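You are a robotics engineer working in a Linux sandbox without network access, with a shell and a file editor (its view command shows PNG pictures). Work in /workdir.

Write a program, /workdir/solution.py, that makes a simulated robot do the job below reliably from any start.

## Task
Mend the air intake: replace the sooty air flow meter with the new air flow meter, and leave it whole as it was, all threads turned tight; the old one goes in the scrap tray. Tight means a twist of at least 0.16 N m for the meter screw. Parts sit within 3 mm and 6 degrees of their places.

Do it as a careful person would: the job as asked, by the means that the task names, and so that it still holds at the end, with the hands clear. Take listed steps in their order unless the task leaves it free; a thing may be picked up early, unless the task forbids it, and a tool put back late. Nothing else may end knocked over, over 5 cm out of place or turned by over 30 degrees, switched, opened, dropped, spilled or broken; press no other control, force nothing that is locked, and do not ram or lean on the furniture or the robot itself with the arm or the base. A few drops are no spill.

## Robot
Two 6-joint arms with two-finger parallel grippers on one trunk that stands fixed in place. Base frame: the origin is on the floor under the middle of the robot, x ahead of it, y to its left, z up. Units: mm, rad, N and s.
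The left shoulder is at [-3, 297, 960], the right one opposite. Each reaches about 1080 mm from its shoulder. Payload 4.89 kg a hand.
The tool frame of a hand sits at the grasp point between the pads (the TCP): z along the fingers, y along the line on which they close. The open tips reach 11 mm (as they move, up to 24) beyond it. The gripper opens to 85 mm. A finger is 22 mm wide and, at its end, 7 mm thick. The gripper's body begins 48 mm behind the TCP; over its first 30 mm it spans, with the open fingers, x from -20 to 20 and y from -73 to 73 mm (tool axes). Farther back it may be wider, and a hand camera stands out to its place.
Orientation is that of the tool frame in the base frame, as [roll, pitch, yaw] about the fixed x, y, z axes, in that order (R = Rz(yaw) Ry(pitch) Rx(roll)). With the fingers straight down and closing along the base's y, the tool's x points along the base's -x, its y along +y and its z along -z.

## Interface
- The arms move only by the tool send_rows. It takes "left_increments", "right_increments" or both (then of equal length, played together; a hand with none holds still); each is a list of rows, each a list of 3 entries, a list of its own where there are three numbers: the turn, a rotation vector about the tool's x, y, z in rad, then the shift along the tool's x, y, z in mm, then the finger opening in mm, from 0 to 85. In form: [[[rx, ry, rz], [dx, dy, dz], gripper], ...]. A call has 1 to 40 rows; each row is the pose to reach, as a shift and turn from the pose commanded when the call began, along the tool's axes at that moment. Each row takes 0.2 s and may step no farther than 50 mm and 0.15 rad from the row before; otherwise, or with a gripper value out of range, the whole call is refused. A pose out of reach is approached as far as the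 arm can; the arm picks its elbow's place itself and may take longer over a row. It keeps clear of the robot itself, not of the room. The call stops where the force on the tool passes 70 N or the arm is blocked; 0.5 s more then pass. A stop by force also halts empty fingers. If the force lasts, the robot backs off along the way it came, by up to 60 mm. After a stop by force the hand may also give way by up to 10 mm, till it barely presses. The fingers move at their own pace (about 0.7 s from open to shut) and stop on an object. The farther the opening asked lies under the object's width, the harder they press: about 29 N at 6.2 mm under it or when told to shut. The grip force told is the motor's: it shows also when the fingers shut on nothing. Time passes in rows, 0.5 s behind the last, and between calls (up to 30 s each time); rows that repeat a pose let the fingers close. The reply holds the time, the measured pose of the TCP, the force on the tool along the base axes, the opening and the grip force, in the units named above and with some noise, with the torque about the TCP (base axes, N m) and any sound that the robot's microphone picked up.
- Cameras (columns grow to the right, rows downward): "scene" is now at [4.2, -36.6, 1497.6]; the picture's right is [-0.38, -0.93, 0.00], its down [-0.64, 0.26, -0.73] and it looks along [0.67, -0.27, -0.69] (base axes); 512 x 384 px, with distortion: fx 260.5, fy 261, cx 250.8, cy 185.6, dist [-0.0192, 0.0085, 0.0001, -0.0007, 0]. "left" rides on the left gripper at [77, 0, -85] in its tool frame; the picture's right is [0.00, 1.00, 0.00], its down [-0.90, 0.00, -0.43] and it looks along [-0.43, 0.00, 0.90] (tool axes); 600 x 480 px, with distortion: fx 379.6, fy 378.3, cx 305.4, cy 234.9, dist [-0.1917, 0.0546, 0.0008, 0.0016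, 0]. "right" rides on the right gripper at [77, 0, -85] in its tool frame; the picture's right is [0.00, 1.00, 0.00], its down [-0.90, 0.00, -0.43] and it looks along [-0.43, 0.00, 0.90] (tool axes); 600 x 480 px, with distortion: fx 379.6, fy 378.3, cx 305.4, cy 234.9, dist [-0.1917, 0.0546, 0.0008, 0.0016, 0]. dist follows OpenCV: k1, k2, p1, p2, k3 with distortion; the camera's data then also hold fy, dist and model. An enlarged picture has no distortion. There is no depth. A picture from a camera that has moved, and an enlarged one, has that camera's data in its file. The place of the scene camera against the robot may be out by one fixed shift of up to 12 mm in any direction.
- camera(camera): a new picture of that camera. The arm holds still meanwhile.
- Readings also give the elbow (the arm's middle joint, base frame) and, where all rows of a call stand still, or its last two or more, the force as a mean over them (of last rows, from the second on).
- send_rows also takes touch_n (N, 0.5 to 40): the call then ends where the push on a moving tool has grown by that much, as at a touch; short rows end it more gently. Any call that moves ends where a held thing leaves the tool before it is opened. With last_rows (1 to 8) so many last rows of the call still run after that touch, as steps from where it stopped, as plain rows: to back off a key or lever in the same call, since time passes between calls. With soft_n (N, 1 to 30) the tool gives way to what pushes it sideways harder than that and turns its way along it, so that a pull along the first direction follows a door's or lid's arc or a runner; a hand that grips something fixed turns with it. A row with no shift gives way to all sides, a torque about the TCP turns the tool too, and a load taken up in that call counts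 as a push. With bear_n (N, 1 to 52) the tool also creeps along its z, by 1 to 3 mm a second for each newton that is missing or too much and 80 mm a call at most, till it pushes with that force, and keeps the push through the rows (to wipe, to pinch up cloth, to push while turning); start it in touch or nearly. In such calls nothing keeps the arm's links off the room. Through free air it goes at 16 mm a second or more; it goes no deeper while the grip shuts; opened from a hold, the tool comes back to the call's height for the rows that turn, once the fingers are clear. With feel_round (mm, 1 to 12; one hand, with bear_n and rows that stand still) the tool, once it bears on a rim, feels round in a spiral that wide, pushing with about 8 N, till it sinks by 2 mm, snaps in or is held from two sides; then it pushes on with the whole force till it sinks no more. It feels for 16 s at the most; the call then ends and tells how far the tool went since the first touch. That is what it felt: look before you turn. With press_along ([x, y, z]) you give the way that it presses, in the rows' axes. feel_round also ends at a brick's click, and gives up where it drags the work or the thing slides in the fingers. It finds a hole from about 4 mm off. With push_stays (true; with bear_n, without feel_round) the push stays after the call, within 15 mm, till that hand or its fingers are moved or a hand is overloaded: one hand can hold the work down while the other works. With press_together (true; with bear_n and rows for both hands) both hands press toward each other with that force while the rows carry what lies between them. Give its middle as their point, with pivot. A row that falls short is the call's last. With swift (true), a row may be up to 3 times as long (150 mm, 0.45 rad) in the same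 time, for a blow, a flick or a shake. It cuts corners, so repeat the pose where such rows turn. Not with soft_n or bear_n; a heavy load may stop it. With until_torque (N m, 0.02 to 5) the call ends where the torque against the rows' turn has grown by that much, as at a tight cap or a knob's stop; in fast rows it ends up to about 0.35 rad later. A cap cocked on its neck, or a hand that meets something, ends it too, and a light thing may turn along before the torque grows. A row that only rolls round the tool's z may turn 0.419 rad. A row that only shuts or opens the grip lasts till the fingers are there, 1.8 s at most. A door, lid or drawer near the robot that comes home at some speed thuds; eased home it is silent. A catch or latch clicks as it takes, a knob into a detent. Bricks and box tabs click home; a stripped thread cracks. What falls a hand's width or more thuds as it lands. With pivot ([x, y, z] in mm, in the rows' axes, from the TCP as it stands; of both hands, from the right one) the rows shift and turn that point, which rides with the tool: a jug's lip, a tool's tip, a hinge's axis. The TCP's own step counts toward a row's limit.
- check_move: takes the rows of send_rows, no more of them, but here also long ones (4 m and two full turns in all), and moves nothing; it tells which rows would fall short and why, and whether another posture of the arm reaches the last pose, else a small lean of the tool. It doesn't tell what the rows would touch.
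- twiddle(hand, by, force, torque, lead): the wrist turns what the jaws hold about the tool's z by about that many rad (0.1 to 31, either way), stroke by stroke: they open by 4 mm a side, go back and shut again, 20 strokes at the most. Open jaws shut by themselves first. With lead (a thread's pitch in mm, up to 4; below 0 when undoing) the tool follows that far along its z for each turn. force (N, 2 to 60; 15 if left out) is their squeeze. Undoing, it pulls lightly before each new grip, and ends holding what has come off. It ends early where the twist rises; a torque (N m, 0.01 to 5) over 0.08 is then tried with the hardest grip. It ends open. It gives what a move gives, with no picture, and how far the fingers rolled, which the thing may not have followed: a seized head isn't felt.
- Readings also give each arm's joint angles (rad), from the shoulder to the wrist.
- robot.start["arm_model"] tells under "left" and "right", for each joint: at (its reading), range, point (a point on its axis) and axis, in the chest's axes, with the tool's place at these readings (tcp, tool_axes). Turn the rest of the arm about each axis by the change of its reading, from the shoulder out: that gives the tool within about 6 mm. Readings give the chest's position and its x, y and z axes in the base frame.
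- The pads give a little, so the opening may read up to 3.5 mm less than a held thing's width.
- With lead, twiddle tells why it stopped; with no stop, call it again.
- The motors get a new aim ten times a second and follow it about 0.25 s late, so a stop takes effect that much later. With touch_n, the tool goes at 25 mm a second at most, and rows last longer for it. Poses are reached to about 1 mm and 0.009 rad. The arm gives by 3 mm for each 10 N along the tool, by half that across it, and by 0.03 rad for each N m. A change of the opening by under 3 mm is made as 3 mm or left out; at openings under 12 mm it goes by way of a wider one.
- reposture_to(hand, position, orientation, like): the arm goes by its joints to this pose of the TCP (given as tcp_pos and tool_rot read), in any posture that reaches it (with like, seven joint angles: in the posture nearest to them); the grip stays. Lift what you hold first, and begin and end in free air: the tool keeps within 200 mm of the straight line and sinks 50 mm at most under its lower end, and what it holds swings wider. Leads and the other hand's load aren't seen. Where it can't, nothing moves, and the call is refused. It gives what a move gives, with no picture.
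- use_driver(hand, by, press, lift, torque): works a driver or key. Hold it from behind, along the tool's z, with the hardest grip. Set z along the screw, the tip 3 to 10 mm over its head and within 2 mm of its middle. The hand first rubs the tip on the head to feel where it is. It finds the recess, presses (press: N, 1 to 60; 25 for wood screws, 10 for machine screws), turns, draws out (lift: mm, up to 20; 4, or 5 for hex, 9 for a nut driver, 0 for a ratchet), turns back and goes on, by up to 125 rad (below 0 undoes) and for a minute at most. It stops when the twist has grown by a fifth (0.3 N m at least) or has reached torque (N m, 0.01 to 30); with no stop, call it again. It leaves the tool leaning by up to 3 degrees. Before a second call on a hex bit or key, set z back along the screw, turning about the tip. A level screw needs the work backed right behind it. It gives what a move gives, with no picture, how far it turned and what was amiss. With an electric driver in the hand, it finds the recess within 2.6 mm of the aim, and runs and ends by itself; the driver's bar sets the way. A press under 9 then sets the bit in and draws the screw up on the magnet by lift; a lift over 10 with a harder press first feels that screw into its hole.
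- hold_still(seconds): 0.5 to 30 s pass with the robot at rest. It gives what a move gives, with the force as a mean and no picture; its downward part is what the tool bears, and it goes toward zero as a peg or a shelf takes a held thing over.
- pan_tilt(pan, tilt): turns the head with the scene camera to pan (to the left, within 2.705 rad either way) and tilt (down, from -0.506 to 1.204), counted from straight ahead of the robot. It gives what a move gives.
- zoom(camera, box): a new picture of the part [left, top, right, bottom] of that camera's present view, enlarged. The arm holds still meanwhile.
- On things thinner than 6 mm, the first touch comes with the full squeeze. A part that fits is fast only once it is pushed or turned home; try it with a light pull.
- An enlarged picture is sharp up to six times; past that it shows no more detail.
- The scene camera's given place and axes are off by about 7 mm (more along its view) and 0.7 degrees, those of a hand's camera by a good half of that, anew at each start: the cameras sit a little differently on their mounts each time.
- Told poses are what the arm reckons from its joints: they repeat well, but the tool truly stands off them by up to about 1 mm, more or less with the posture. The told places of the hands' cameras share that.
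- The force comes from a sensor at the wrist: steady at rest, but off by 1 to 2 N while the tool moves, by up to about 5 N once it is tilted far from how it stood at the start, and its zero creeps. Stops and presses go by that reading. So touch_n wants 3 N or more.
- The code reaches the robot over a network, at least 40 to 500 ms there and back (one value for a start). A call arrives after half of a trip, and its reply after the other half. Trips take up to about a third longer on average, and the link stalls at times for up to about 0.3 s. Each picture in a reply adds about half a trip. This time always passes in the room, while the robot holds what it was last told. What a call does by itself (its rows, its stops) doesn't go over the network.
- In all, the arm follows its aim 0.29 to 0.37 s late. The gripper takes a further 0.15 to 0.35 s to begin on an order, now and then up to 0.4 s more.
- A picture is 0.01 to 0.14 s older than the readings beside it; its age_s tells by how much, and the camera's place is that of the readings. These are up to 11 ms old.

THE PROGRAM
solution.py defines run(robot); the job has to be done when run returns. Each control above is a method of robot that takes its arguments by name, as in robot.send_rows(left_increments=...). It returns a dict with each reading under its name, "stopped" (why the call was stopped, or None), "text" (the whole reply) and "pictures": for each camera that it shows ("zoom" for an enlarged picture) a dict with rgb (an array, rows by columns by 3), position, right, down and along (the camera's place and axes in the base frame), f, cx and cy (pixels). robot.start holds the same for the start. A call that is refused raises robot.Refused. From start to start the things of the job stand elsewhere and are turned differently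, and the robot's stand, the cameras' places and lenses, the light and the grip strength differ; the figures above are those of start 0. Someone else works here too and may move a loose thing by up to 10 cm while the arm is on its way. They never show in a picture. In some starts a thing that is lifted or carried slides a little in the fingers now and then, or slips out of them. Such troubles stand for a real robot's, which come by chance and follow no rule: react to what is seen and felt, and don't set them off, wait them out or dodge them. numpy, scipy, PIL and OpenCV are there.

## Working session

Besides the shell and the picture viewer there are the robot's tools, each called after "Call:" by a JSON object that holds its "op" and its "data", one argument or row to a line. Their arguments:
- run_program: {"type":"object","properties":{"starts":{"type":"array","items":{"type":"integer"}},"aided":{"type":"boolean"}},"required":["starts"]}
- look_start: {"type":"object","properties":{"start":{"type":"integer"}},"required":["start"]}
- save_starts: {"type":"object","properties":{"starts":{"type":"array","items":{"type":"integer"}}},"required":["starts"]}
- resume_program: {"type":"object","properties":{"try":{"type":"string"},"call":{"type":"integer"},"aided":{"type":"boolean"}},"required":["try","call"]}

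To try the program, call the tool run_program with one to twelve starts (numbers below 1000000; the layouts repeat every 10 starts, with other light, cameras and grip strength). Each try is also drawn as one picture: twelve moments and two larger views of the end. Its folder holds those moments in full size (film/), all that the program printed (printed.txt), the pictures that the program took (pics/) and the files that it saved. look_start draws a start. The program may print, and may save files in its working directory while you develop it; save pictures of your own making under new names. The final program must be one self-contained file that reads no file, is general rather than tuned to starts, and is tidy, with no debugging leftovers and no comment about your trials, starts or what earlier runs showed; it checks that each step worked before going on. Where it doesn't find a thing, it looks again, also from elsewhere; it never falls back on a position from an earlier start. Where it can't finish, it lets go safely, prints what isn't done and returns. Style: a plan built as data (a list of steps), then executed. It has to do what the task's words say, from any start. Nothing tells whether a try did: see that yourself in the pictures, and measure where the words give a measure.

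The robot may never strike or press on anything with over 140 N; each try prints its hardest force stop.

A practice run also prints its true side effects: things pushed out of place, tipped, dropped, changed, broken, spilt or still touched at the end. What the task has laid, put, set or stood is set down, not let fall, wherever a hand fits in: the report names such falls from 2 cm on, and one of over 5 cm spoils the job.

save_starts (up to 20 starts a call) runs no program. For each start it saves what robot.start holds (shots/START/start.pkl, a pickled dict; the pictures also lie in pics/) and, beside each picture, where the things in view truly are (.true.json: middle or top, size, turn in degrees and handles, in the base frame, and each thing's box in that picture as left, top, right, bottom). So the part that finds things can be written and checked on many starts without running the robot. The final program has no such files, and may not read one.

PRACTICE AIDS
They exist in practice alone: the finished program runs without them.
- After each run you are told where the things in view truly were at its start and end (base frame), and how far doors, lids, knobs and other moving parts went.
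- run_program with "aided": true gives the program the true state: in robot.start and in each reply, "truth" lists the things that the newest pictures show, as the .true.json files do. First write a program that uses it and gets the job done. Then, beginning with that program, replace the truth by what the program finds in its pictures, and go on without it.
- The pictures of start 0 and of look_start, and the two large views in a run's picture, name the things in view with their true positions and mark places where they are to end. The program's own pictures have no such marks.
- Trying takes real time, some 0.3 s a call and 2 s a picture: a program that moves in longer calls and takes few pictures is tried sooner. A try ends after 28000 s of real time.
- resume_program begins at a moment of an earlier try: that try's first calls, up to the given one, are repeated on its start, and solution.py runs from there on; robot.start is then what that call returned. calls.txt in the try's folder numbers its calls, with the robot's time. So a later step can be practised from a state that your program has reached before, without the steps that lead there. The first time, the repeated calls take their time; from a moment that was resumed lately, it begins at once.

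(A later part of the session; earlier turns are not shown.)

```bash
cd /workdir/dev; cat p60_job.py
```

```text
# ---------------------------------------------------------------- the job

def lean_of(tool):
    return math.pi - tool.tilt


def spun(pose, count):
    """A pose turned about the upright through its origin in so many even steps."""
    return [Pose(pose.p, rz(2 * math.pi * k / count) @ pose.R) for k in range(count)]


class Job:
    """The steps of the job. Each looks at how things stand, so it can be begun again after a trouble."""

    def __init__(self, robot):
        self.room = Room()
        self.left, self.right = Arm(robot, "left"), Arm(robot, "right")
        self.sight = Sight(robot, self.room, self.right)
        self.depot = self.left_post = self.driver_yaw = None
        self.heads = [None, None]

    # ---- taking and letting go

    def fits_hand(self, tool, opening, name, least=2.0):
        """The least gap on the way in along the fingers, and out upwards; None if it is too small."""
        poses = [tool, tool.backed(20.0), tool.backed(55.0), tool.moved(25.0 * UP), tool.moved(65.0 * UP)]
        gap = self.room.hand_gap(tool, opening - 12.0, (name,))
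        for pose in poses:
            if gap > least:
                gap = min(gap, self.room.clearance(self.right, pose, opening, (name,), loaded=False))
        if gap <= least:
            return None
        return gap if self.right.chain.posture(tool.moved(95.0 * UP)) is not None else min(gap, 3.0)

    def awkward(self, tool):
        """A cost for leaning fingers and past failures, and a small one for a far reach and a camera on the far side."""
        wrist = flat(tool.backed(240.0).p - self.right.base)
        cost = lean_of(tool) ** 2 + 0.5 * self.room.failures_near(tool)
        return cost + max(0.0, np.linalg.norm(wrist) - 600.0) / 2000.0 + 0.02 * (tool.R[:, 0] @ unit(wrist))

    def best_place(self, name, in_hand, width, targets, steepest=1.3):
        """Of some poses for a held thing, the one that the hand reaches best, with its cost."""
        best = (math.inf, None)
        tools = [(target, target @ in_hand.inverse()) for target in targets]
        for cost, target, tool in sorted(((self.awkward(tool), target, tool) for target, tool in tools
                                          if lean_of(tool) < steepest), key=lambda t: t[0]):
            if cost + 0.15 > best[0]:
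                break
            gap = self.fits_hand(tool, width + 14.0, name)
            if gap is not None and cost + 1.5 / gap < best[0]:
                best = (cost + 1.5 / gap, target)
        return best

    def choose_grasp(self, name, pose, *wishes, steepest=1.3):
        """The grasp on a thing at a pose that serves best to bring it to another. A wish is some
        grasps and some such poses; the first wish that can be met counts."""
        for grasps, targets in wishes:
            best = (math.inf, None)
            for cost, grasp in sorted(((grasp.cost + self.awkward(pose @ grasp.tool), grasp) for grasp in grasps
                                       if lean_of(pose @ grasp.tool) < 1.0), key=lambda option: option[0]):
                gap = self.fits_hand(pose @ grasp.tool, grasp.width + 14.0, name) if cost < best[0] else None
                if gap is not None and cost + 1.5 / gap < best[0]:
                    cost += 1.5 / gap + self.best_place(name, grasp.tool.inverse(), grasp.width, targets, steepest)[0]
                    best = (cost, grasp) if cost < best[0] else best
            if best[1]:
                return best[1]
        raise Cramped(f"the hand cannot get at the {name}")

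    def roomier(self, name):
        """Shifts along the bench that give a lying thing more room, the best first."""
        points = self.room[name](skin(KINDS[name].parts, 7.0))
        points[:, 2] = np.maximum(points[:, 2], self.sight.level + 22.0)
        middle = points.mean(axis=0)

        def gap(shift):
            return self.room.gap(np.c_[points + shift, np.zeros(len(points))], (name, "bench"))

        shifts = [length * heading(yaw) for yaw in np.radians(np.arange(0, 360, 15)) for length in (22.0, 45.0)]
        shifts = [shift for shift in shifts if min(gap(s * shift) for s in (0.2, 0.45, 0.7, 1.0)) > min(gap(0.0), 0.0) - 1.5
                  and self.sight.inside_edges(middle + shift) > min(self.sight.inside_edges(middle), 70.0)]
        return sorted(shifts, key=lambda shift: -min(gap(shift), 40.0) - shift @ unit(flat(self.right.base - middle)) / 3)

    def choose_push(self, name):
        """The tool poses at the start and the end of a push with shut fingers that gives a thing more room."""
        arm, room, thing = self.right, self.room, self.room.things[name]
        points, finger = thing.pose(skin(KINDS[name].seen, 7.0)), np.vstack(hand_balls(0.0)[:2])[:, :3]
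        middle, shifts = points.mean(axis=0), self.roomier(name)
        heights = np.arange(max(points[:, 2].min(), self.sight.level) + 5.0, points[:, 2].max() - 4.0, 6.0)[:5]
        for some, aside in itertools.product((shifts[:10], shifts[10:]), (0.0, 14.0, -14.0)):
            for shift, height, lean, swing in itertools.product(some, heights, (0.0, 0.4, 0.8), (0, 0.7, -0.7, 1.5, -1.5)):
                way, axes = unit(shift), facing(yaw_of(middle - arm.base) + swing, lean)
                tips = at_height(middle, height + 11.0 * math.sin(lean)) + aside * np.cross(UP, way)
                start = Pose(tips, axes).backed(finger_reach(0.0))
                fingers = np.vstack([start(finger) + z * UP for z in (0.0, 10.0, 20.0)])
                near = thing.distance(fingers - np.arange(0.0, 110.0, 2.0)[:, None, None] * way).min(axis=1) < 4.0
                start = start.moved(-2.0 * np.argmin(near) * way)
                path = [start.moved(s * (shift + 4.0 * way) + z * UP) for z in (0.0, 30.0, 70.0) for s in (0.0, 0.5, 1.0)]
                if near[:3].all() and not room.failures_near(start) \
                        and all(room.clearance(arm, tool, 0.0, (name,)) > 1.5 for tool in path):
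                    return start, path[2]
        raise Trouble(f"the hand can neither take nor push the {name}")

    def nudge(self, name):
        """Push a lying thing along the bench with shut fingers, to where it has more room."""
        arm, room = self.right, self.room
        start, end = self.choose_push(name)
        room.failures.append(start)
        room.travel(arm, start.moved(70.0 * UP), 0.0)
        if arm.feel(start, 6.0, 5.0) < 2.0:
            arm.feel(end, 8.0, 4.0)
            room.put(name, room[name].moved(flat(arm.tool.p - start.p)))
            arm.go(arm.aim.moved(3.0 * unit(start.p - end.p)))
        arm.go(arm.aim.moved(70.0 * UP), step=15.0)
        arm.grip(50.0)

    def take(self, name, grasp):
        """Close the right hand on a thing."""
        arm, tool = self.right, self.room[name] @ grasp.tool
        self.room.travel(arm, tool.backed(55.0), grasp.width + 14.0)
        if not self.seated(name) and not self.sight.still_there(name):
            raise Trouble(f"the {name} is no longer where it was")
        if arm.feel(tool, 6.0, 5.0) > 2.0:
            self.room.failures.append(tool)
            raise Trouble(f"the fingers met something on the way to the {name}")
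        miss = (tool.inverse() @ arm.tool).p
        width = arm.grip(0.0)
        if not grasp.width - 4.0 < width < grasp.width + 4.0:
            arm.grip(grasp.width + 14.0)
            raise Trouble(f"the fingers closed to {width} mm, not on the {name}")
        arm.load = Load(name, KINDS[name].parts, grasp.tool.inverse().moved(-miss * [1, 0, 1]), width)
        self.room.remove(name)
        self.sight.lost.pop(name, None)

    def lift(self, force=15.0):
        """Lift the load well clear of any hole; a driver that slides meanwhile is lifted so much more."""
        arm, load = self.right, self.right.load
        floor = (arm.tool @ load.in_hand).p[2]
        if arm.feel(arm.aim.moved(85.0 * UP), force, 5.0) > 20.0:
            raise Trouble(f"the {load.name} does not come free")
        if load.shows_handle:
            self.sight.follow_driver()
            short = floor + 85.0 - (arm.tool @ load.in_hand).p[2]
            if short > 8.0:
                arm.feel(arm.aim.moved(short * UP), force, 5.0)

    def tool_for(self, pose):
        """The tool pose that brings the right hand's load to a pose."""
        return pose @ self.right.load.in_hand.inverse()

    def place_for_load(self, targets, steepest=1.3):
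        load = self.right.load
        return self.best_place(load.name, load.in_hand, load.width, targets, steepest)[1]

    def let_go(self, back=55.0):
        arm = self.right
        load, arm.load = arm.load, None
        self.room.put(load.name, arm.tool @ load.in_hand, load.parts)
        arm.grip(load.width + 14.0)
        arm.go(arm.aim.backed(back), step=12.0)

    def bring_over(self, name, places, height):
        """Bring the load that high over the best of some places on a standing thing, which may
        have been moved. Returns the place, or None if the hand reaches none as it holds the load."""
        for fresh in (False, True):
            place = self.place_for_load(places())
            if place is None:
                return None
            tools = [self.tool_for(place.moved(h * UP)) for h in np.arange(height, 0.0, -10.0)]
            self.room.travel(self.right, next(tool for tool in tools if self.right.chain.posture(tool) is not None))
            if fresh or self.sight.still_stands(name):
                return place
            self.sight.find_standing(name)

    def inspect_load(self):
        """Measure how the driver or a meter sits in the fingers, against the bare bench."""
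        arm, load = self.right, self.right.load
        stand, is_driver = self.room["stand"].p, load.name == "driver"
        for spot in self.sight.free_spots(45.0 if is_driver else 70.0, (self.depot.p + stand) / 2 if self.depot else stand)[:20]:
            for swing in np.radians([0, 45, -45, 90, -90, 135, -135, 180]):
                axes = rz(swing) @ arm.aim.R
                ray, height = axes @ (load.in_hand.p - CAMERA_AT), 45.0 if is_driver else 90.0
                tool = Pose(at_height(spot + ray * height / min(ray[2], -60.0), spot[2] + height) - axes @ load.in_hand.p, axes)
                if self.room.clearance(arm, tool) > 20.0:
                    self.room.travel(arm, tool)
                    return self.sight.inspect_driver() if is_driver else self.sight.inspect_meter()
        raise Trouble(f"there is no bare place over which to look at the {load.name}")

    def lower(self, place, early=12.0):
        """Lower the load till it rests, about at a pose, and let it go."""
        arm = self.right
        if arm.feel(self.tool_for(place.moved(-8.0 * UP)), 5.0, 2.5) > 8.0 + early:
            raise Trouble(f"the {arm.load.name} met something on its way down")
        if not arm.stopped and arm.force[2] < 2.0:
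            raise Trouble(f"there is nothing under the {arm.load.name}")
        self.let_go()

    def handy_places(self, name):
        """Sets of poses for a thing in the open, those first from which a meter is best stood upright."""
        base, stand = self.right.base, self.room["stand"].p
        spots = self.sight.free_spots(80.0, stand + 160.0 * unit(flat(base - stand)))[:12:4]
        if name == "driver":
            for tilt in np.radians([90, 65]):
                yield [pose for spot in spots for pose in lying_drivers(spot, tilt)]
            return
        for rests, facing_base in ((RESTS[:1], 0.3), (RESTS[:3], 0.3), (RESTS, -1.0), (TIPPED, -1.0)):
            yield [pose for spot in spots for pose in lying_meters(spot, rests)
                   if pose.R[:, 2] @ unit(flat(base - spot)) > facing_base]

    def grasp_for(self, name, grasps, targets, steepest=1.3):
        """A grasp with which a thing can be brought to one of some poses, or else into the open."""
        moving = DRIVER_GRASPS if name == "driver" else METER_GRASPS
        handy = [(moving, places) for places in self.handy_places(name)]
        try:
            return self.choose_grasp(name, self.room[name], (grasps, targets), steepest=steepest)
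        except Cramped:
            return self.choose_grasp(name, self.room[name], *handy)

    def pick_up(self, name, grasps, targets, steepest=1.3):
        """Take a thing and lift it; one that the fingers cannot get round is pushed to where it has more room."""
        try:
            self.take(name, self.grasp_for(name, grasps, targets, steepest))
        except Cramped:
            if not self.seated(name):
                self.nudge(name)
            raise
        self.lift(30.0 if self.in_bore(self.right.tool @ self.right.load.in_hand) else 15.0)

    def lay_handier(self):
        """Lay the held thing down in the open, to take it anew."""
        name = self.right.load.name
        for places in self.handy_places(name):
            place = self.place_for_load(places)
            if place:
                self.room.travel(self.right, self.tool_for(place.moved(35.0 * UP)))
                return self.lower(place, 30.0)
        raise Trouble(f"there is no room to lay the {name} down")

    def lose(self, name, pose):
        """Note that a thing has slipped out; a meter over the intake's bore has most likely sunk into it."""
        self.room.remove(name)
        self.sight.lost[name] = pose
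        if name.endswith("meter") and self.in_bore(pose):
            self.room.put(name, self.room["intake"].moved(5.0 * UP))

    def recover(self):
        """After a trouble: let things settle, and get the right hand out of any narrow place."""
        arm = self.right
        arm.rest(1.5)
        if not arm.load and arm.opening == 0.0:
            arm.grip(min(85.0, arm.width + 14.0))
        if self.room.clearance(arm, arm.tool, q=arm.q) < 15.0:
            if not arm.load:
                arm.feel(arm.aim.backed(45.0), 25.0, 5.0)
            elif arm.feel(arm.aim.moved(60.0 * UP), 35.0, 5.0) > 15.0 and arm.stopped:
                self.let_go()
        if not arm.load and arm.opening < 40.0 and self.room.clearance(arm, arm.tool, 60.0, q=arm.q) > 15.0:
            arm.grip(60.0)

    def set_down(self):
        """Set whatever the right hand holds, but for the driver, down on bare bench."""
        arm = self.right
        if arm.load and arm.load.name != "driver":
            for spot in self.sight.free_spots(70.0, arm.tool.p)[:1]:
                self.room.travel(arm, Pose(spot + 130.0 * UP, facing(yaw_of(spot - arm.base))))
            self.release(arm)

    def release(self, arm):
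        """Lower a hand till it touches, and open it."""
        arm.feel(Pose(at_height(arm.aim.p, self.sight.level), arm.aim.R), 5.0, 5.0)
        arm.load = None
        arm.grip(50.0)
        arm.feel(arm.aim.moved(100.0 * UP), 20.0, 5.0)

    def clear_hands(self):
        for arm in (self.right, self.left):
            if arm.load:
                self.release(arm)
        self.sight.park(self.right)
        self.park_left()

    # ---- the first look

    def survey(self):
        self.park_left()
        self.sight.survey()

    def calibrate(self):
        self.sight.calibrate()

    def find_seat(self):
        self.heads = self.sight.find_seat()

    # ---- the meters

    def stand_places(self, name):
        """Upright poses in the stand; beside the other meter, only those that leave room round the ears."""
        stand, other = self.room["stand"], OLD if name == NEW else NEW
        places = [pose for hole in stand(STAND_HOLES) for pose in spun(Pose(hole), 24)]
        if other not in self.room or not self.sight.in_stand(self.room[other]):
            return places
        return [pose for pose in places if np.linalg.norm(pose.p - self.room[other].p) > 30.0
                and abs(pose.R @ unit(EARS[1] - EARS[0]) @ stand.R[:, 1]) < 0.55]

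    def in_bore(self, meter):
        off = meter.p - self.room["intake"].p
        return np.linalg.norm(flat(off)) < 3.0 and off[2] < PROBE + 25.0

    def seated(self, name):
        return name in self.room and self.in_bore(self.room[name])

    def locate(self, name):
        """The pose of a meter, from a fresh look unless it is in the intake."""
        if not self.seated(name):
            return self.sight.find_near(name)
        if self.room[name].p[2] > self.room["intake"].p[2] + 1.0:
            self.press_home(name)
        return self.room[name]

    def stand_meter(self, name):
        """Stand a meter upright in a hole of the meter stand."""
        arm, places = self.right, functools.partial(self.stand_places, name)
        for _ in range(5):
            if arm.load:
                self.lay_handier()
            if self.sight.in_stand(self.locate(name)):
                return
            self.pick_up(name, HEAD_GRASPS, places())
            place = self.bring_over("stand", places, PROBE + 26.0)
            if place and abs(arm.width - arm.load.width) < 1.5:
                self.lower(place, 18.0)
        raise Trouble(f"the {name} does not stand in the stand")

    def tray_places(self):
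        return lying_meters(self.room["tray"](TRAY_FLOOR * UP))

    def press_home(self, name):
        """Press with shut fingers on the meter in the intake; their height tells whether it is home."""
        arm, seat = self.right, self.room["intake"]
        tool = Pose(seat((HEAD_TOP + finger_reach(0.0)) * UP), facing(yaw_of(seat.p - arm.base)))
        self.room.travel(arm, tool.moved(50.0 * UP), 0.0)
        arm.feel(tool.moved(-14.0 * UP), 6.0, 4.0)
        if -4.0 < arm.tool.p[2] - tool.p[2] < 25.0:
            arm.send([(np.zeros(3), np.zeros(3))] * 10, bear_n=30.0)
        high = arm.tool.p[2] - tool.p[2]
        arm.move(tool.moved(50.0 * UP), step=12.0)
        arm.grip(50.0)
        if not -4.0 < high < 25.0:
            self.room.remove(name)
            self.sight.lost[name] = seat
        if abs(high) > 2.5:
            raise Trouble(f"the {name} does not sit in the intake")
        self.room.put(name, seat)

    def fit_new_meter(self):
        """Take the new meter from the stand and push it home in the intake."""
        arm, seat = self.right, self.room["intake"]
        if not self.seated(NEW):
            if arm.load:
                self.inspect_load()
            else:
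                self.stand_meter(NEW)
                upright = [grasp for grasp in HEAD_GRASPS if lean_of(grasp.tool) < 0.1]
                self.take(NEW, self.choose_grasp(NEW, self.room[NEW], (upright, [seat])))
                self.lift()
            self.room.travel(arm, self.tool_for(seat.moved((PROBE + 30.0) * UP)))
            if arm.feel(self.tool_for(seat.moved((PROBE - 14.0) * UP)), 6.0, 2.0) > 3.0:
                raise Trouble("the new meter does not go into the intake")
            arm.feel(self.tool_for(seat.moved(-9.0 * UP)), 35.0, 2.0)
            self.let_go()
        self.press_home(NEW)

    def scrap_old_meter(self):
        """Lay the old meter in the scrap tray."""
        for _ in range(4):
            if not self.right.load:
                if self.sight.tray_holds_meter() and OLD not in self.sight.lost:
                    return
                self.locate(OLD)
                self.pick_up(OLD, METER_GRASPS, self.tray_places())
            place = self.bring_over("tray", self.tray_places, 50.0)
            if place:
                self.lower(place, 20.0)
            else:
                self.lay_handier()
        raise Trouble("the old meter does not lie in the tray")
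```

```bash
cd /workdir/dev; cat p50_sight.py
```

```text
# ---------------------------------------------------------------- finding things

def find_screw(view, guess, reach):
    """The middle of the bright ring on a screw's head, on the level of the guess, or None."""
    image = np.exp(brightness(view) - 5.0)
    grid, scores = round_scores(view, image, guess, reach, (2.9, 3.65), (4.8, 6.0))
    best = np.unravel_index(scores.argmax(), scores.shape)
    if scores[best] < 0.15:
        return None
    centre, radius, share = trace_circle(view, image, grid[best], SCREW_RING, 0.7, ridge=True)
    return centre if share > 0.6 and abs(radius - SCREW_RING) < 0.25 else None


class Sight:
    """Finds things with the head's and the right hand's cameras and notes them in the room."""

    def __init__(self, robot, room, arm):
        self.robot, self.room, self.arm = robot, room, arm
        self.head, self.eye = Eye(robot, "scene"), Eye(robot, "right", arm)
        self.gaze = np.array(robot.start["head pan, tilt"], float)
        self.glance = (0.0, 0.0)
        self.overview = self.bare = self.edges = None
        self.lost = {}

    @property
    def level(self):
        return self.room["bench"].p[2]

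    def parking(self, arm):
        """A place for an arm out of the way, before its shoulder."""
        shift = [330.0, -130.0, 100.0] if arm.side == "left" else [400.0, -120.0, 120.0]
        return Pose(at_height(arm.base, arm.chain.points[1][2]) + shift, facing(yaw_of(shift)))

    def park(self, arm):
        self.room.travel(arm, self.parking(arm))

    def overviews(self):
        """Pictures of the bench from the head, which looks about for as long as more are wanted."""
        self.park(self.arm)
        for glance in ((0.0, 0.0), (0.5, 0.1), (-0.4, 0.1), (0.0, -0.25)):
            if glance != self.glance:
                self.glance = glance
                self.robot.pan_tilt(pan=float(self.gaze[0] + glance[0]), tilt=float(min(self.gaze[1] + glance[1], 1.2)))
            wide = self.head.picture()
            yield self.head.look(wide.p + 1000.0 * wide.R[:, 2], 520.0)

    def look_round(self, target, half, distance, pitch, count, upright=False, skip=()):
        """Enlarged pictures of a place from several sides."""
        views = [self.eye.look(target, half) for _ in self.room.tour(self.arm, target, distance, pitch, count, upright, skip)]
        if len(views) < min(count, 2):
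            raise Trouble(f"the hand's camera gets no view of {np.round(target)}")
        return views

    def ignored(self, view, name):
        """Where in a view other dark things, the hand's own fingers and their load are."""
        dark = [solid for other, solid in self.room.things.items()
                if other != name and other in ("intake", NEW, OLD, "driver", "left arm")]
        parts = view.hand + view.load + ([] if name == "driver" else [part for solid in dark for part in solid.parts])
        size = 2 * round(1.5 * view.focal[0] / 250.0) + 1
        return cv2.dilate(paint(view, parts), np.ones((size, size), np.uint8))

    def blocks(self, name):
        """What a thing can neither enter nor be seen through."""
        names = ("bench", "stand", "rack", "tray", "left arm") if name != "driver" else ("bench", "intake", "left arm")
        return [self.room.things[other] for other in names if other in self.room and other != name]

    # ---- things that stand on the bench

    def spot(self, view, name, near=None, within=900.0, sized=False):
        """A rough pose of a standing thing from one picture, or None."""
        kind, shade = KINDS[name], brightness(view)

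        def fits(pose):
            if np.linalg.norm(flat(pose.p - (self.arm.base if near is None else near))) > within:
                return False
            if name != "stand":
                return name != "rack" or np.linalg.norm(pose.p - self.room["stand"].p) > 60.0
            wood, holes = (view.sample(shade, pose(points)[None]) for points in (STAND_HOLES * [1, 0, 1], STAND_HOLES))
            return (wood - holes).max() > 0.4

        level = None if sized else self.level + kind.height
        return spot(view, kind.feature(view), kind.levels, kind.seen, level, kind.period, fits,
                    convex=name not in ("intake", "rack"), least=0.7 if name in ("stand", "leaflet") else 0.55)

    def map_bench(self):
        """Note all that the head's first pictures show."""
        close_up, wide = self.overview
        for name in ("intake", "leaflet", "tray", "driver", "rack"):
            near = self.room["driver"].p if name == "rack" and "driver" in self.room else self.room["stand"].p
            pose = self.spot(close_up, name, near, 60.0 if name == "rack" else 900.0)
            if pose:
                self.room.put(name, pose)
        self.bare = self.bare_places(close_up)
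        self.edges = ConvexHull(np.vstack([self.bare, self.bare_places(wide)])[:, :2]).equations

    def bare_places(self, view):
        """Points at which a view shows bare bench, each with the room round it."""
        places = level_grid(self.room["stand"].p, 800.0, 10.0)
        free = view.shows(places)
        for solid in self.room.others("bench"):
            free &= ~solid.hides(view.p, places)
        close = free & (np.linalg.norm(places - self.room["stand"].p, axis=-1) < 220.0)
        for feature, tolerance in ((warmth, 0.09), (brightness, 0.4)):
            values = view.sample(feature(view), places)
            free &= np.abs(values - np.median(values[close])) < tolerance
        labels = ndimage.label(ndimage.binary_opening(free))[0]
        bare = labels == 1 + np.bincount(labels[close])[1:].argmax()
        return np.c_[places[bare], 10.0 * ndimage.distance_transform_edt(bare)[bare] - 5.0]

    def inside_edges(self, place):
        """How far a place lies inside the bench's edges."""
        return -(self.edges @ [place[0], place[1], 1.0]).max()

    def free_spots(self, radius, near, apart=25.0):
        """Bare places on the bench, some way apart, the nearest to a point first."""
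        places = self.bare[self.bare[:, 3] > radius, :3]
        for solid in self.room.others("bench", "left arm"):
            places = places[solid.distance(places + 10.0 * UP) > radius]
        spots = []
        while len(places) and len(spots) < 40:
            spots.append(places[np.linalg.norm(flat(near)[:2] - places[:, :2], axis=1).argmin()])
            places = places[np.linalg.norm(places - spots[-1], axis=1) > apart]
        return spots

    def survey(self):
        """Find the meter stand, whose size tells the bench's height, and the things round it."""
        for view in self.overviews():
            stand = self.spot(view, "stand", within=1200.0, sized=True)
            if stand:
                stand = fit_outline([view], warmth, STAND, stand, [0, 0, 0.1, 40, 40, 40], [6, 4, 3], 0.03)[0]
                self.room.put("bench", Pose(stand.p), BENCH)
                self.room.put("stand", stand)
                self.overview = (view, self.head.wide)
                return self.map_bench()
        raise Trouble("the meter stand is not to be seen")

    def calibrate(self):
        """Learn how the hand's camera sits on its mount, and the bench's height, from the stand's holes."""
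        target = self.room["stand"]([0, 0, STAND_TOP])
        for _ in self.room.tour(self.arm, target, 330.0, 20, 2):
            view = self.eye.picture()
            stand = self.spot(view, "stand", target, 250.0, sized=True)
            if stand:
                break
        else:
            self.survey()
            raise Trouble("the meter stand is not where it was")
        stand = fit_outline([view], warmth, STAND, stand, [0, 0, 0.1, 20, 20, 20], [4, 3, 2], 0.03)[0]
        self.room.put("bench", Pose(stand.p), BENCH)
        self.room.put("stand", stand)
        marks, sightings = stand(STAND_HOLES), []
        for distance, pitch, count in ((225.0, 42, 2), (185.0, 14, 4)):
            for view in self.look_round(marks.mean(axis=0), 68.0, distance, pitch, count, upright=pitch < 20):
                holes = [find_hole(view, mark, STAND_HOLE, 18.0) for mark in marks]
                sightings += [(view, k, view.project(hole)) for k, hole in enumerate(holes) if hole is not None]
        if len(sightings) < 6:
            raise Trouble("the stand's holes are not to be seen")
        mount, marks, misses = fit_mount(sightings, marks, np.linalg.norm(STAND_HOLES[1] - STAND_HOLES[0]))
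        if misses.max() > 0.8:
            raise Trouble("the views of the stand do not agree")
        self.eye.mount = mount
        stand = Pose(marks.mean(axis=0) - STAND_TOP * UP, rz(yaw_of(marks[1] - marks[0]) - math.pi / 2))
        self.room.put("bench", Pose(stand.p), BENCH)
        self.room.put("stand", stand)
        seen = self.spot(self.overview[0], "stand", stand.p, 40.0)
        if seen:
            self.head.mount[3:] += self.overview[0].told_R.T @ (stand.p - seen.p)
        for view in self.overview:
            view.remount(self.head.mount)
        self.map_bench()

    def rough_places(self, name):
        """Where a standing thing may be: where it last was, then where the head sees it."""
        if name in self.room:
            yield self.room[name]
        for view in self.overviews():
            pose = self.spot(view, name, self.room["stand"].p)
            if pose:
                self.note_standing(name, pose)
                yield pose

    def note_standing(self, name, pose):
        """Note the pose of a standing thing; meters go along with the stand."""
        if name == "stand":
            old = self.room[name]
            pose = Pose(pose.p, rz(old.yaw + wrap(pose.yaw - old.yaw, math.pi)))
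            for meter in [meter for meter in (NEW, OLD) if meter in self.room and self.in_stand(self.room[meter])]:
                self.room.put(meter, pose @ old.inverse() @ self.room[meter])
        self.room.put(name, pose)

    def fit_standing(self, view, name, pose):
        kind = KINDS[name]
        return fit_outline([view], kind.feature, kind.seen, pose, [0, 0, 0.1, 5, 5, 0], [4, 2, 1.5], 0.03,
                           ignored=[self.ignored(view, name)])

    def find_standing(self, name):
        """Find the stand, the rack or the tray from close by."""
        top = np.vstack(KINDS[name].parts)[:, 2].max()
        for rough in self.rough_places(name):
            for _ in self.room.tour(self.arm, rough([0, 0, top]), 270.0, 20, 2, skip=(name,)):
                view = self.eye.look(rough([0, 0, top / 2]), 135.0)
                pose = self.spot(view, name, rough.p, 200.0)
                if not pose:
                    view = self.eye.picture()
                    pose = self.spot(view, name, rough.p, 200.0)
                pose, share = self.fit_standing(view, name, pose) if pose else (None, 0.0)
                if share > 0.3:
                    if name == "rack":
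                        hole = find_hole(self.eye.look(pose(top * UP), 25.0), pose(top * UP), RACK_HOLE, 8.0)
                        pose = pose if hole is None else Pose(hole - top * UP, pose.R)
                    self.note_standing(name, pose)
                    return self.room[name]
        raise Trouble(f"the {name} is not to be seen")

    def still_stands(self, name):
        """Whether a picture from where the hand is shows a standing thing at its noted pose."""
        seen, share = self.fit_standing(self.eye.picture(), name, self.room[name])
        return share > 0.45 and np.linalg.norm(seen.p - self.room[name].p) < 3.0

    def tray_holds_meter(self):
        """Whether something of a meter's size hides the tray's floor, and nothing lies over its rim."""
        tray = self.find_standing("tray")
        view = self.eye.look(tray(12.0 * UP), 100.0)
        inside = level_grid(12.0 * UP, 60.0, 1.0)[15:-15]
        rim = np.vstack([np.linspace(a, b, 60) for a, b in itertools.pairwise(
            np.array([[1, 1, 1], [-1, 1, 1], [-1, -1, 1], [1, -1, 1], [1, 1, 1]]) * [66.0, 51.0, 24.0])])[None]
        inside, rim = (view.sample(redness(view), tray(points)) for points in (inside, rim))
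        dull = 0.5 * np.median(inside)
        return np.sum(inside < dull) > 700 and ndimage.uniform_filter1d((rim[0] < dull) * 1.0, 8).max() < 0.9

    # ---- screws and the seat

    def see_screw(self, meter, k, reach=3.0):
        """The head of the screw in an ear of a meter, or None. Its ring shines only to some sides."""
        guess, rays = meter(EARS[k] + 12.5 * UP), []
        for pitch, count in ((12, 2), (8, 4)):
            for _ in self.room.tour(self.arm, guess, 175.0, pitch, count, True, (NEW, OLD)):
                view = self.eye.look(guess, 18.0 + reach)
                point = find_screw(view, guess, reach)
                if point is None:
                    continue
                for other, pixel in rays:
                    head, miss = meet([(other, pixel), (view, view.project(point))])
                    if miss < 0.6 and np.linalg.norm(view.p - other.p) > 28.0 and abs(head[2] - guess[2]) < 12.0:
                        return head
                rays.append((view, view.project(point)))
        return None

    def find_seat(self):
        """Find the old meter in the intake by its two screws and its brown connector; returns the screws' heads."""
        for rough in self.rough_places("intake"):
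            self.room.put(OLD, rough)
            heads = [self.see_screw(rough, k, 20.0) for k in range(2)]
            if any(head is None for head in heads):
                continue
            if abs(np.linalg.norm(heads[1] - heads[0]) - np.linalg.norm(EARS[1] - EARS[0])) > 1.2:
                continue
            view, seats = self.eye.look(np.mean(heads, axis=0), 45.0), []
            for a, b in (heads, heads[::-1]):
                axes = rz(yaw_of(b - a) - yaw_of(EARS[1] - EARS[0]))
                seat = Pose(at_height((a + b) / 2 - axes @ EARS.mean(axis=0), self.level + SEAT), axes)
                seats.append((view.sample(warmth(view), seat(level_grid([0, 21, 13.6], 4.0, 1.0))).mean(), seat, [a, b]))
            _, seat, heads = max(seats, key=lambda s: s[0])
            self.room.put("intake", seat)
            self.room.put(OLD, seat)
            return heads
        raise Trouble("the old meter's screws are not to be seen")

    # ---- things that may lie any way

    def fit(self, views, name, pose, stiff=(0.3, 0.3, 0.3, 8, 8, 8), reaches=(5, 4, 3, 2, 1.5, 1), axes=np.eye(3)):
        feature, least = EDGES[name]
        return fit_outline(views, feature, KINDS[name].seen, pose, stiff, reaches, least, self.blocks(name),
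                           [self.ignored(view, name) for view in views], axes)

    def variants(self, name, pose):
        """A pose and those that look much like it."""
        if name == "driver":
            ends = (Pose(np.zeros(3)), Pose([0, 0, 188.0], turn([math.pi, 0, 0])))
            return [pose @ end @ Pose(np.zeros(3), rz(a)) for end in ends for a in np.radians([0, 20, 40])]
        return [pose @ Pose(np.zeros(3), rz(a)) for a in np.radians([0, 180])]

    def blobs_like(self, view, name):
        """Places at which a view shows a patch of about the colour and size of a thing, the likeliest first."""
        kind, found = KINDS[name], []
        image = kind.feature(view)
        known = self.ignored(view, name) | paint(view, self.room.things["leaflet"].parts if "leaflet" in self.room else [])
        for contour in blobs(np.where(known > 0, np.percentile(image, 20), image), kind.levels, 12, image.size / 6):
            place = view.on_level(contour[:, 0].mean(axis=0), self.level + 25.0)
            area = cv2.contourArea(contour) / view.scale(place) ** 2
            if 420.0 < area < 3600.0 and np.linalg.norm(flat(place - self.arm.base)) < 1150.0 and self.inside_edges(place) > -30.0:
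                patch = cv2.drawContours(np.zeros(image.shape, np.uint8), [contour], 0, 1, -1)
                band = cv2.dilate(patch, np.ones((7, 7), np.uint8)) > patch
                contrast = np.median(image[patch > 0]) - np.median(image[band])
                found.append((min(contrast, 0.7) - 0.4 * abs(math.log(area / 1500.0)), place))
        places = []
        for worth, place in sorted(found, key=lambda f: -f[0]):
            if worth > 0.15 and all(np.linalg.norm(place - other) > 30.0 for other in places):
                places.append(place)
        return places

    def places_about(self, name, centre, count):
        """Where the hand's camera sees the like of a thing, from high over a place."""
        for _ in self.room.tour(self.arm, at_height(centre, self.level + 60.0), 330.0, 12, count, skip=(name,)):
            yield from self.blobs_like(self.eye.picture(), name)[:2]

    def loose_places(self, name):
        """Where a loose thing may be: where it last was, then wherever a camera sees its like."""
        middle = np.vstack(KINDS[name].seen).mean(axis=0)
        if name in self.room:
            yield self.room[name](middle)
        last = self.room[name] if name in self.room else self.lost.get(name, self.room["stand"])
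        yield from self.places_about(name, last(middle), 2)
        for view in self.overviews():
            yield from self.blobs_like(view, name)[:3] + self.blobs_like(self.head.wide, name)[:3]
        for other in ("intake", "rack", "stand"):
            if other in self.room:
                yield from self.places_about(name, self.room[other].p, 3)
        for centre in self.free_spots(30.0, last.p, 230.0):
            yield from self.places_about(name, centre, 1)

    def guesses(self, name, views, place):
        """Sets of poses at which some views may show a thing near a place, the likelier first."""
        kind, ignored = KINDS[name], [self.ignored(view, name) for view in views]
        poses = search_poses(views, kind.feature, kind.seen, place, self.blocks(name), ignored)
        poses = [pose for guess in poses[:1 if name == "driver" else 3] for pose in self.variants(name, guess)]
        if name == "driver":
            yield poses
            return
        poses += [Pose(hole, rz(yaw)) for hole in self.room["stand"](STAND_HOLES)
                  if np.linalg.norm(flat(hole - place)) < 30.0 for yaw in np.radians(np.arange(0, 360, 30))]
        for more, rests, step in ((poses, RESTS + [ON_ITS_HEAD], 12), ([], TIPPED, 20)):
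            lying = lying_meters(at_height(place, self.level), rests, step)
            yield more + sweep_poses(views, *EDGES[name], METER, lying, ignored)

    def find_near(self, name):
        """Measure a thing that should be close to its noted pose, or else search for it."""
        if name not in self.room:
            return self.find_loose(name)
        noted, middle = self.room[name], np.vstack(KINDS[name].seen).mean(axis=0)
        if name == "driver":
            views = self.look_round(noted(middle), 55.0, 200.0, 50, 2, skip=(name,))
        else:
            views = self.look_round(noted(8.0 * UP), 46.0, 180.0, 16, 2, upright=True, skip=(name,))
        pose, share = self.fit(views, name, noted, (0.05, 0.05, 0.1, 3, 3, 3), (5, 3, 2, 1.5, 1, 0.6))
        if share < 0.55:
            if self.in_stand(noted):
                self.find_standing("stand")
            pose = self.find_loose(name)
            if not self.in_stand(pose):
                return pose
            views = self.look_round(pose(8.0 * UP), 46.0, 180.0, 16, 2, upright=True, skip=(name,))
        if name != "driver" and self.in_stand(pose):
            upright = Pose(at_height(pose(8.0 * UP), self.level + STAND_TOP), rz(pose.yaw))
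            pose = self.fit(views, name, upright, (0, 0, 0.1, 3, 3, 0), (1.5, 1, 0.6))[0]
        self.room.put(name, pose)
        return pose

    def in_stand(self, meter):
        return meter.tilt < 0.08 and np.linalg.norm(self.room["stand"](STAND_HOLES) - meter.p, axis=1).min() < 3.5

    def find_loose(self, name):
        """Find a meter or the driver, however it lies."""
        kind, tried = KINDS[name], []
        middle = np.vstack(kind.seen).mean(axis=0)
        for place in self.loose_places(name):
            if sum(np.linalg.norm(place - other) < 25.0 for other in tried) > 1:
                continue
            tried.append(place)
            try:
                views = self.look_round(place, 68.0, 235.0, 50 if name == "driver" else 27, 3, skip=(name, "bench"))
            except Trouble:
                continue
            for guesses in self.guesses(name, views, place):
                fits = [self.fit(views, name, pose) for pose in guesses]
                fits = [fit for fit in fits if fit[0](np.vstack(kind.parts))[:, 2].min() > self.level - 4.0]
                pose, share = max(fits + [(None, 0.0)], key=lambda fit: fit[1])
                if share > 0.5 and np.linalg.norm(pose(middle) - place) < 50.0:
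                    if name == "driver" and name in self.room:
                        turned = yaw_of(pose.R.T @ self.room[name].R[:, 0])
                        pose = pose @ Pose(np.zeros(3), rz(turned - wrap(turned, math.pi / 3)))
                    self.room.put(name, pose)
                    return pose
                if share < 0.2:
                    break
        raise Trouble(f"the {name} is not to be found")

    def still_there(self, name):
        """Whether a picture from where the hand is shows the thing at its noted pose."""
        pose = self.room[name]
        middle = np.vstack(KINDS[name].seen).mean(axis=0)
        view = self.eye.look(pose(middle), 50.0)
        seen, share = self.fit([view], name, pose, (0.02, 0.02, 0.02, 2, 2, 0.5), (3, 2, 1))
        return share > 0.35 and np.linalg.norm(seen(middle) - pose(middle)) < 2.5

    def inspect_meter(self):
        """Measure how a meter sits in the fingers; returns whether it has slid between the pads."""
        tool, load = self.arm.tool, self.arm.load
        noted = tool @ load.in_hand
        view = self.eye.look(noted(-10.0 * UP), 58.0)
        fingers = [cv2.dilate(paint(view, view.hand), np.ones((11, 11), np.uint8))]
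        feature, least = EDGES[load.name]

        def fit(pose, stiff, reaches):
            return fit_outline([view], feature, METER, pose, stiff, reaches, least, ignored=fingers, axes=tool.R)

        slides = [tool @ Pose([0, 0, z], turn([0, angle, 0])) @ load.in_hand for z in (0, 6) for angle in (0, -0.2, 0.2)]
        seen, share = max((fit(pose, [0, 0.15, 0, 5, 0.5, 5], (6, 4, 3, 2, 1, 0.6)) for pose in slides), key=lambda f: f[1])
        slid = share > max(0.45, fit(noted, [0, 0.004, 0, 0.2, 0.2, 0.2], (1, 0.6))[1] + 0.12)
        if slid:
            load.in_hand = tool.inverse() @ seen
        return slid

    def see_handle(self):
        """The pose of the driver in the tool's frame, as its handle shows it. Depth is seen poorly,
        so it is taken to have slid only along itself, unless the picture clearly shows otherwise."""
        tool, load = self.arm.tool, self.arm.load
        load.square_handle(self.arm.width)
        middle = Pose(HANDLE_MIDDLE * UP)
        noted, parts = tool @ load.handle @ middle, [middle.inverse()(part) for part in HANDLE]
        across = unit(np.cross(tool.R[:, 1], noted.R[:, 2]))
        axes = np.column_stack([across, tool.R[:, 1], np.cross(across, tool.R[:, 1])])
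        view = self.eye.look(noted(-10.0 * UP), 48.0)

        def best(shifts, leans, stiff):
            guesses = [Pose(noted.p + axes @ [x, 0, z], turn(lean * axes[:, 1]) @ noted.R)
                       for x, z, lean in itertools.product(shifts, (0, -7, -14), leans)]
            return max((fit_outline([view], greenness, parts, guess, stiff, (6, 4, 3, 2, 1, 0.6), 0.05, axes=axes)
                        for guess in guesses), key=lambda fit: fit[1])

        slid = best([0.0], [0.0], [0.005, 0.005, 0.005, 0.3, 0.5, 6])
        shifted = best((0, -10, 10), (0, -0.2, 0.2), [0.005, 0.15, 0.005, 6, 0.5, 6])
        apart = abs((shifted[0].p - noted.p) @ across) > 4.0 or shifted[0].R[:, 2] @ noted.R[:, 2] < math.cos(0.08)
        pose, share = shifted if shifted[1] > slid[1] + 0.12 and (apart or slid[1] < 0.35) else slid
        if share < 0.35:
            raise Trouble("the driver is not to be seen in the fingers")
        return tool.inverse() @ pose @ middle.inverse()

    def inspect_driver(self):
        """Measure how the driver sits in the fingers: roughly by its handle, then by the end of its shank."""
        tool, load = self.arm.tool, self.arm.load
        load.handle = self.see_handle()
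        pose = tool @ load.handle
        view = self.eye.look(pose(8.0 * UP), 14.0)
        handle = cv2.dilate(paint(view, [pose(part) for part in HANDLE]), np.ones((21, 21), np.uint8))
        fine, share = fit_outline([view], darkness, SHANK, pose, [0, 0, 0, 2, 2, 0], (3.5, 2.5, 1.5, 0.8, 0.4), 0.04,
                                  ignored=[handle], axes=tool.R)
        load.in_hand = tool.inverse() @ (fine if share > 0.4 else pose)
        return load.in_hand, share

    def follow_driver(self):
        """Note how the driver has slid in the fingers; returns whether only along itself."""
        load, seen = self.arm.load, self.see_handle()
        slide = (load.handle.inverse() @ seen).p
        if np.linalg.norm(slide[:2]) > 2.2 or seen.R[:, 2] @ load.handle.R[:, 2] < math.cos(0.06):
            load.in_hand = load.handle = seen
            return False
        if abs(slide[2]) > 0.7:
            load.in_hand, load.handle = load.in_hand @ Pose(slide[2] * UP), load.handle @ Pose(slide[2] * UP)
        return True
```

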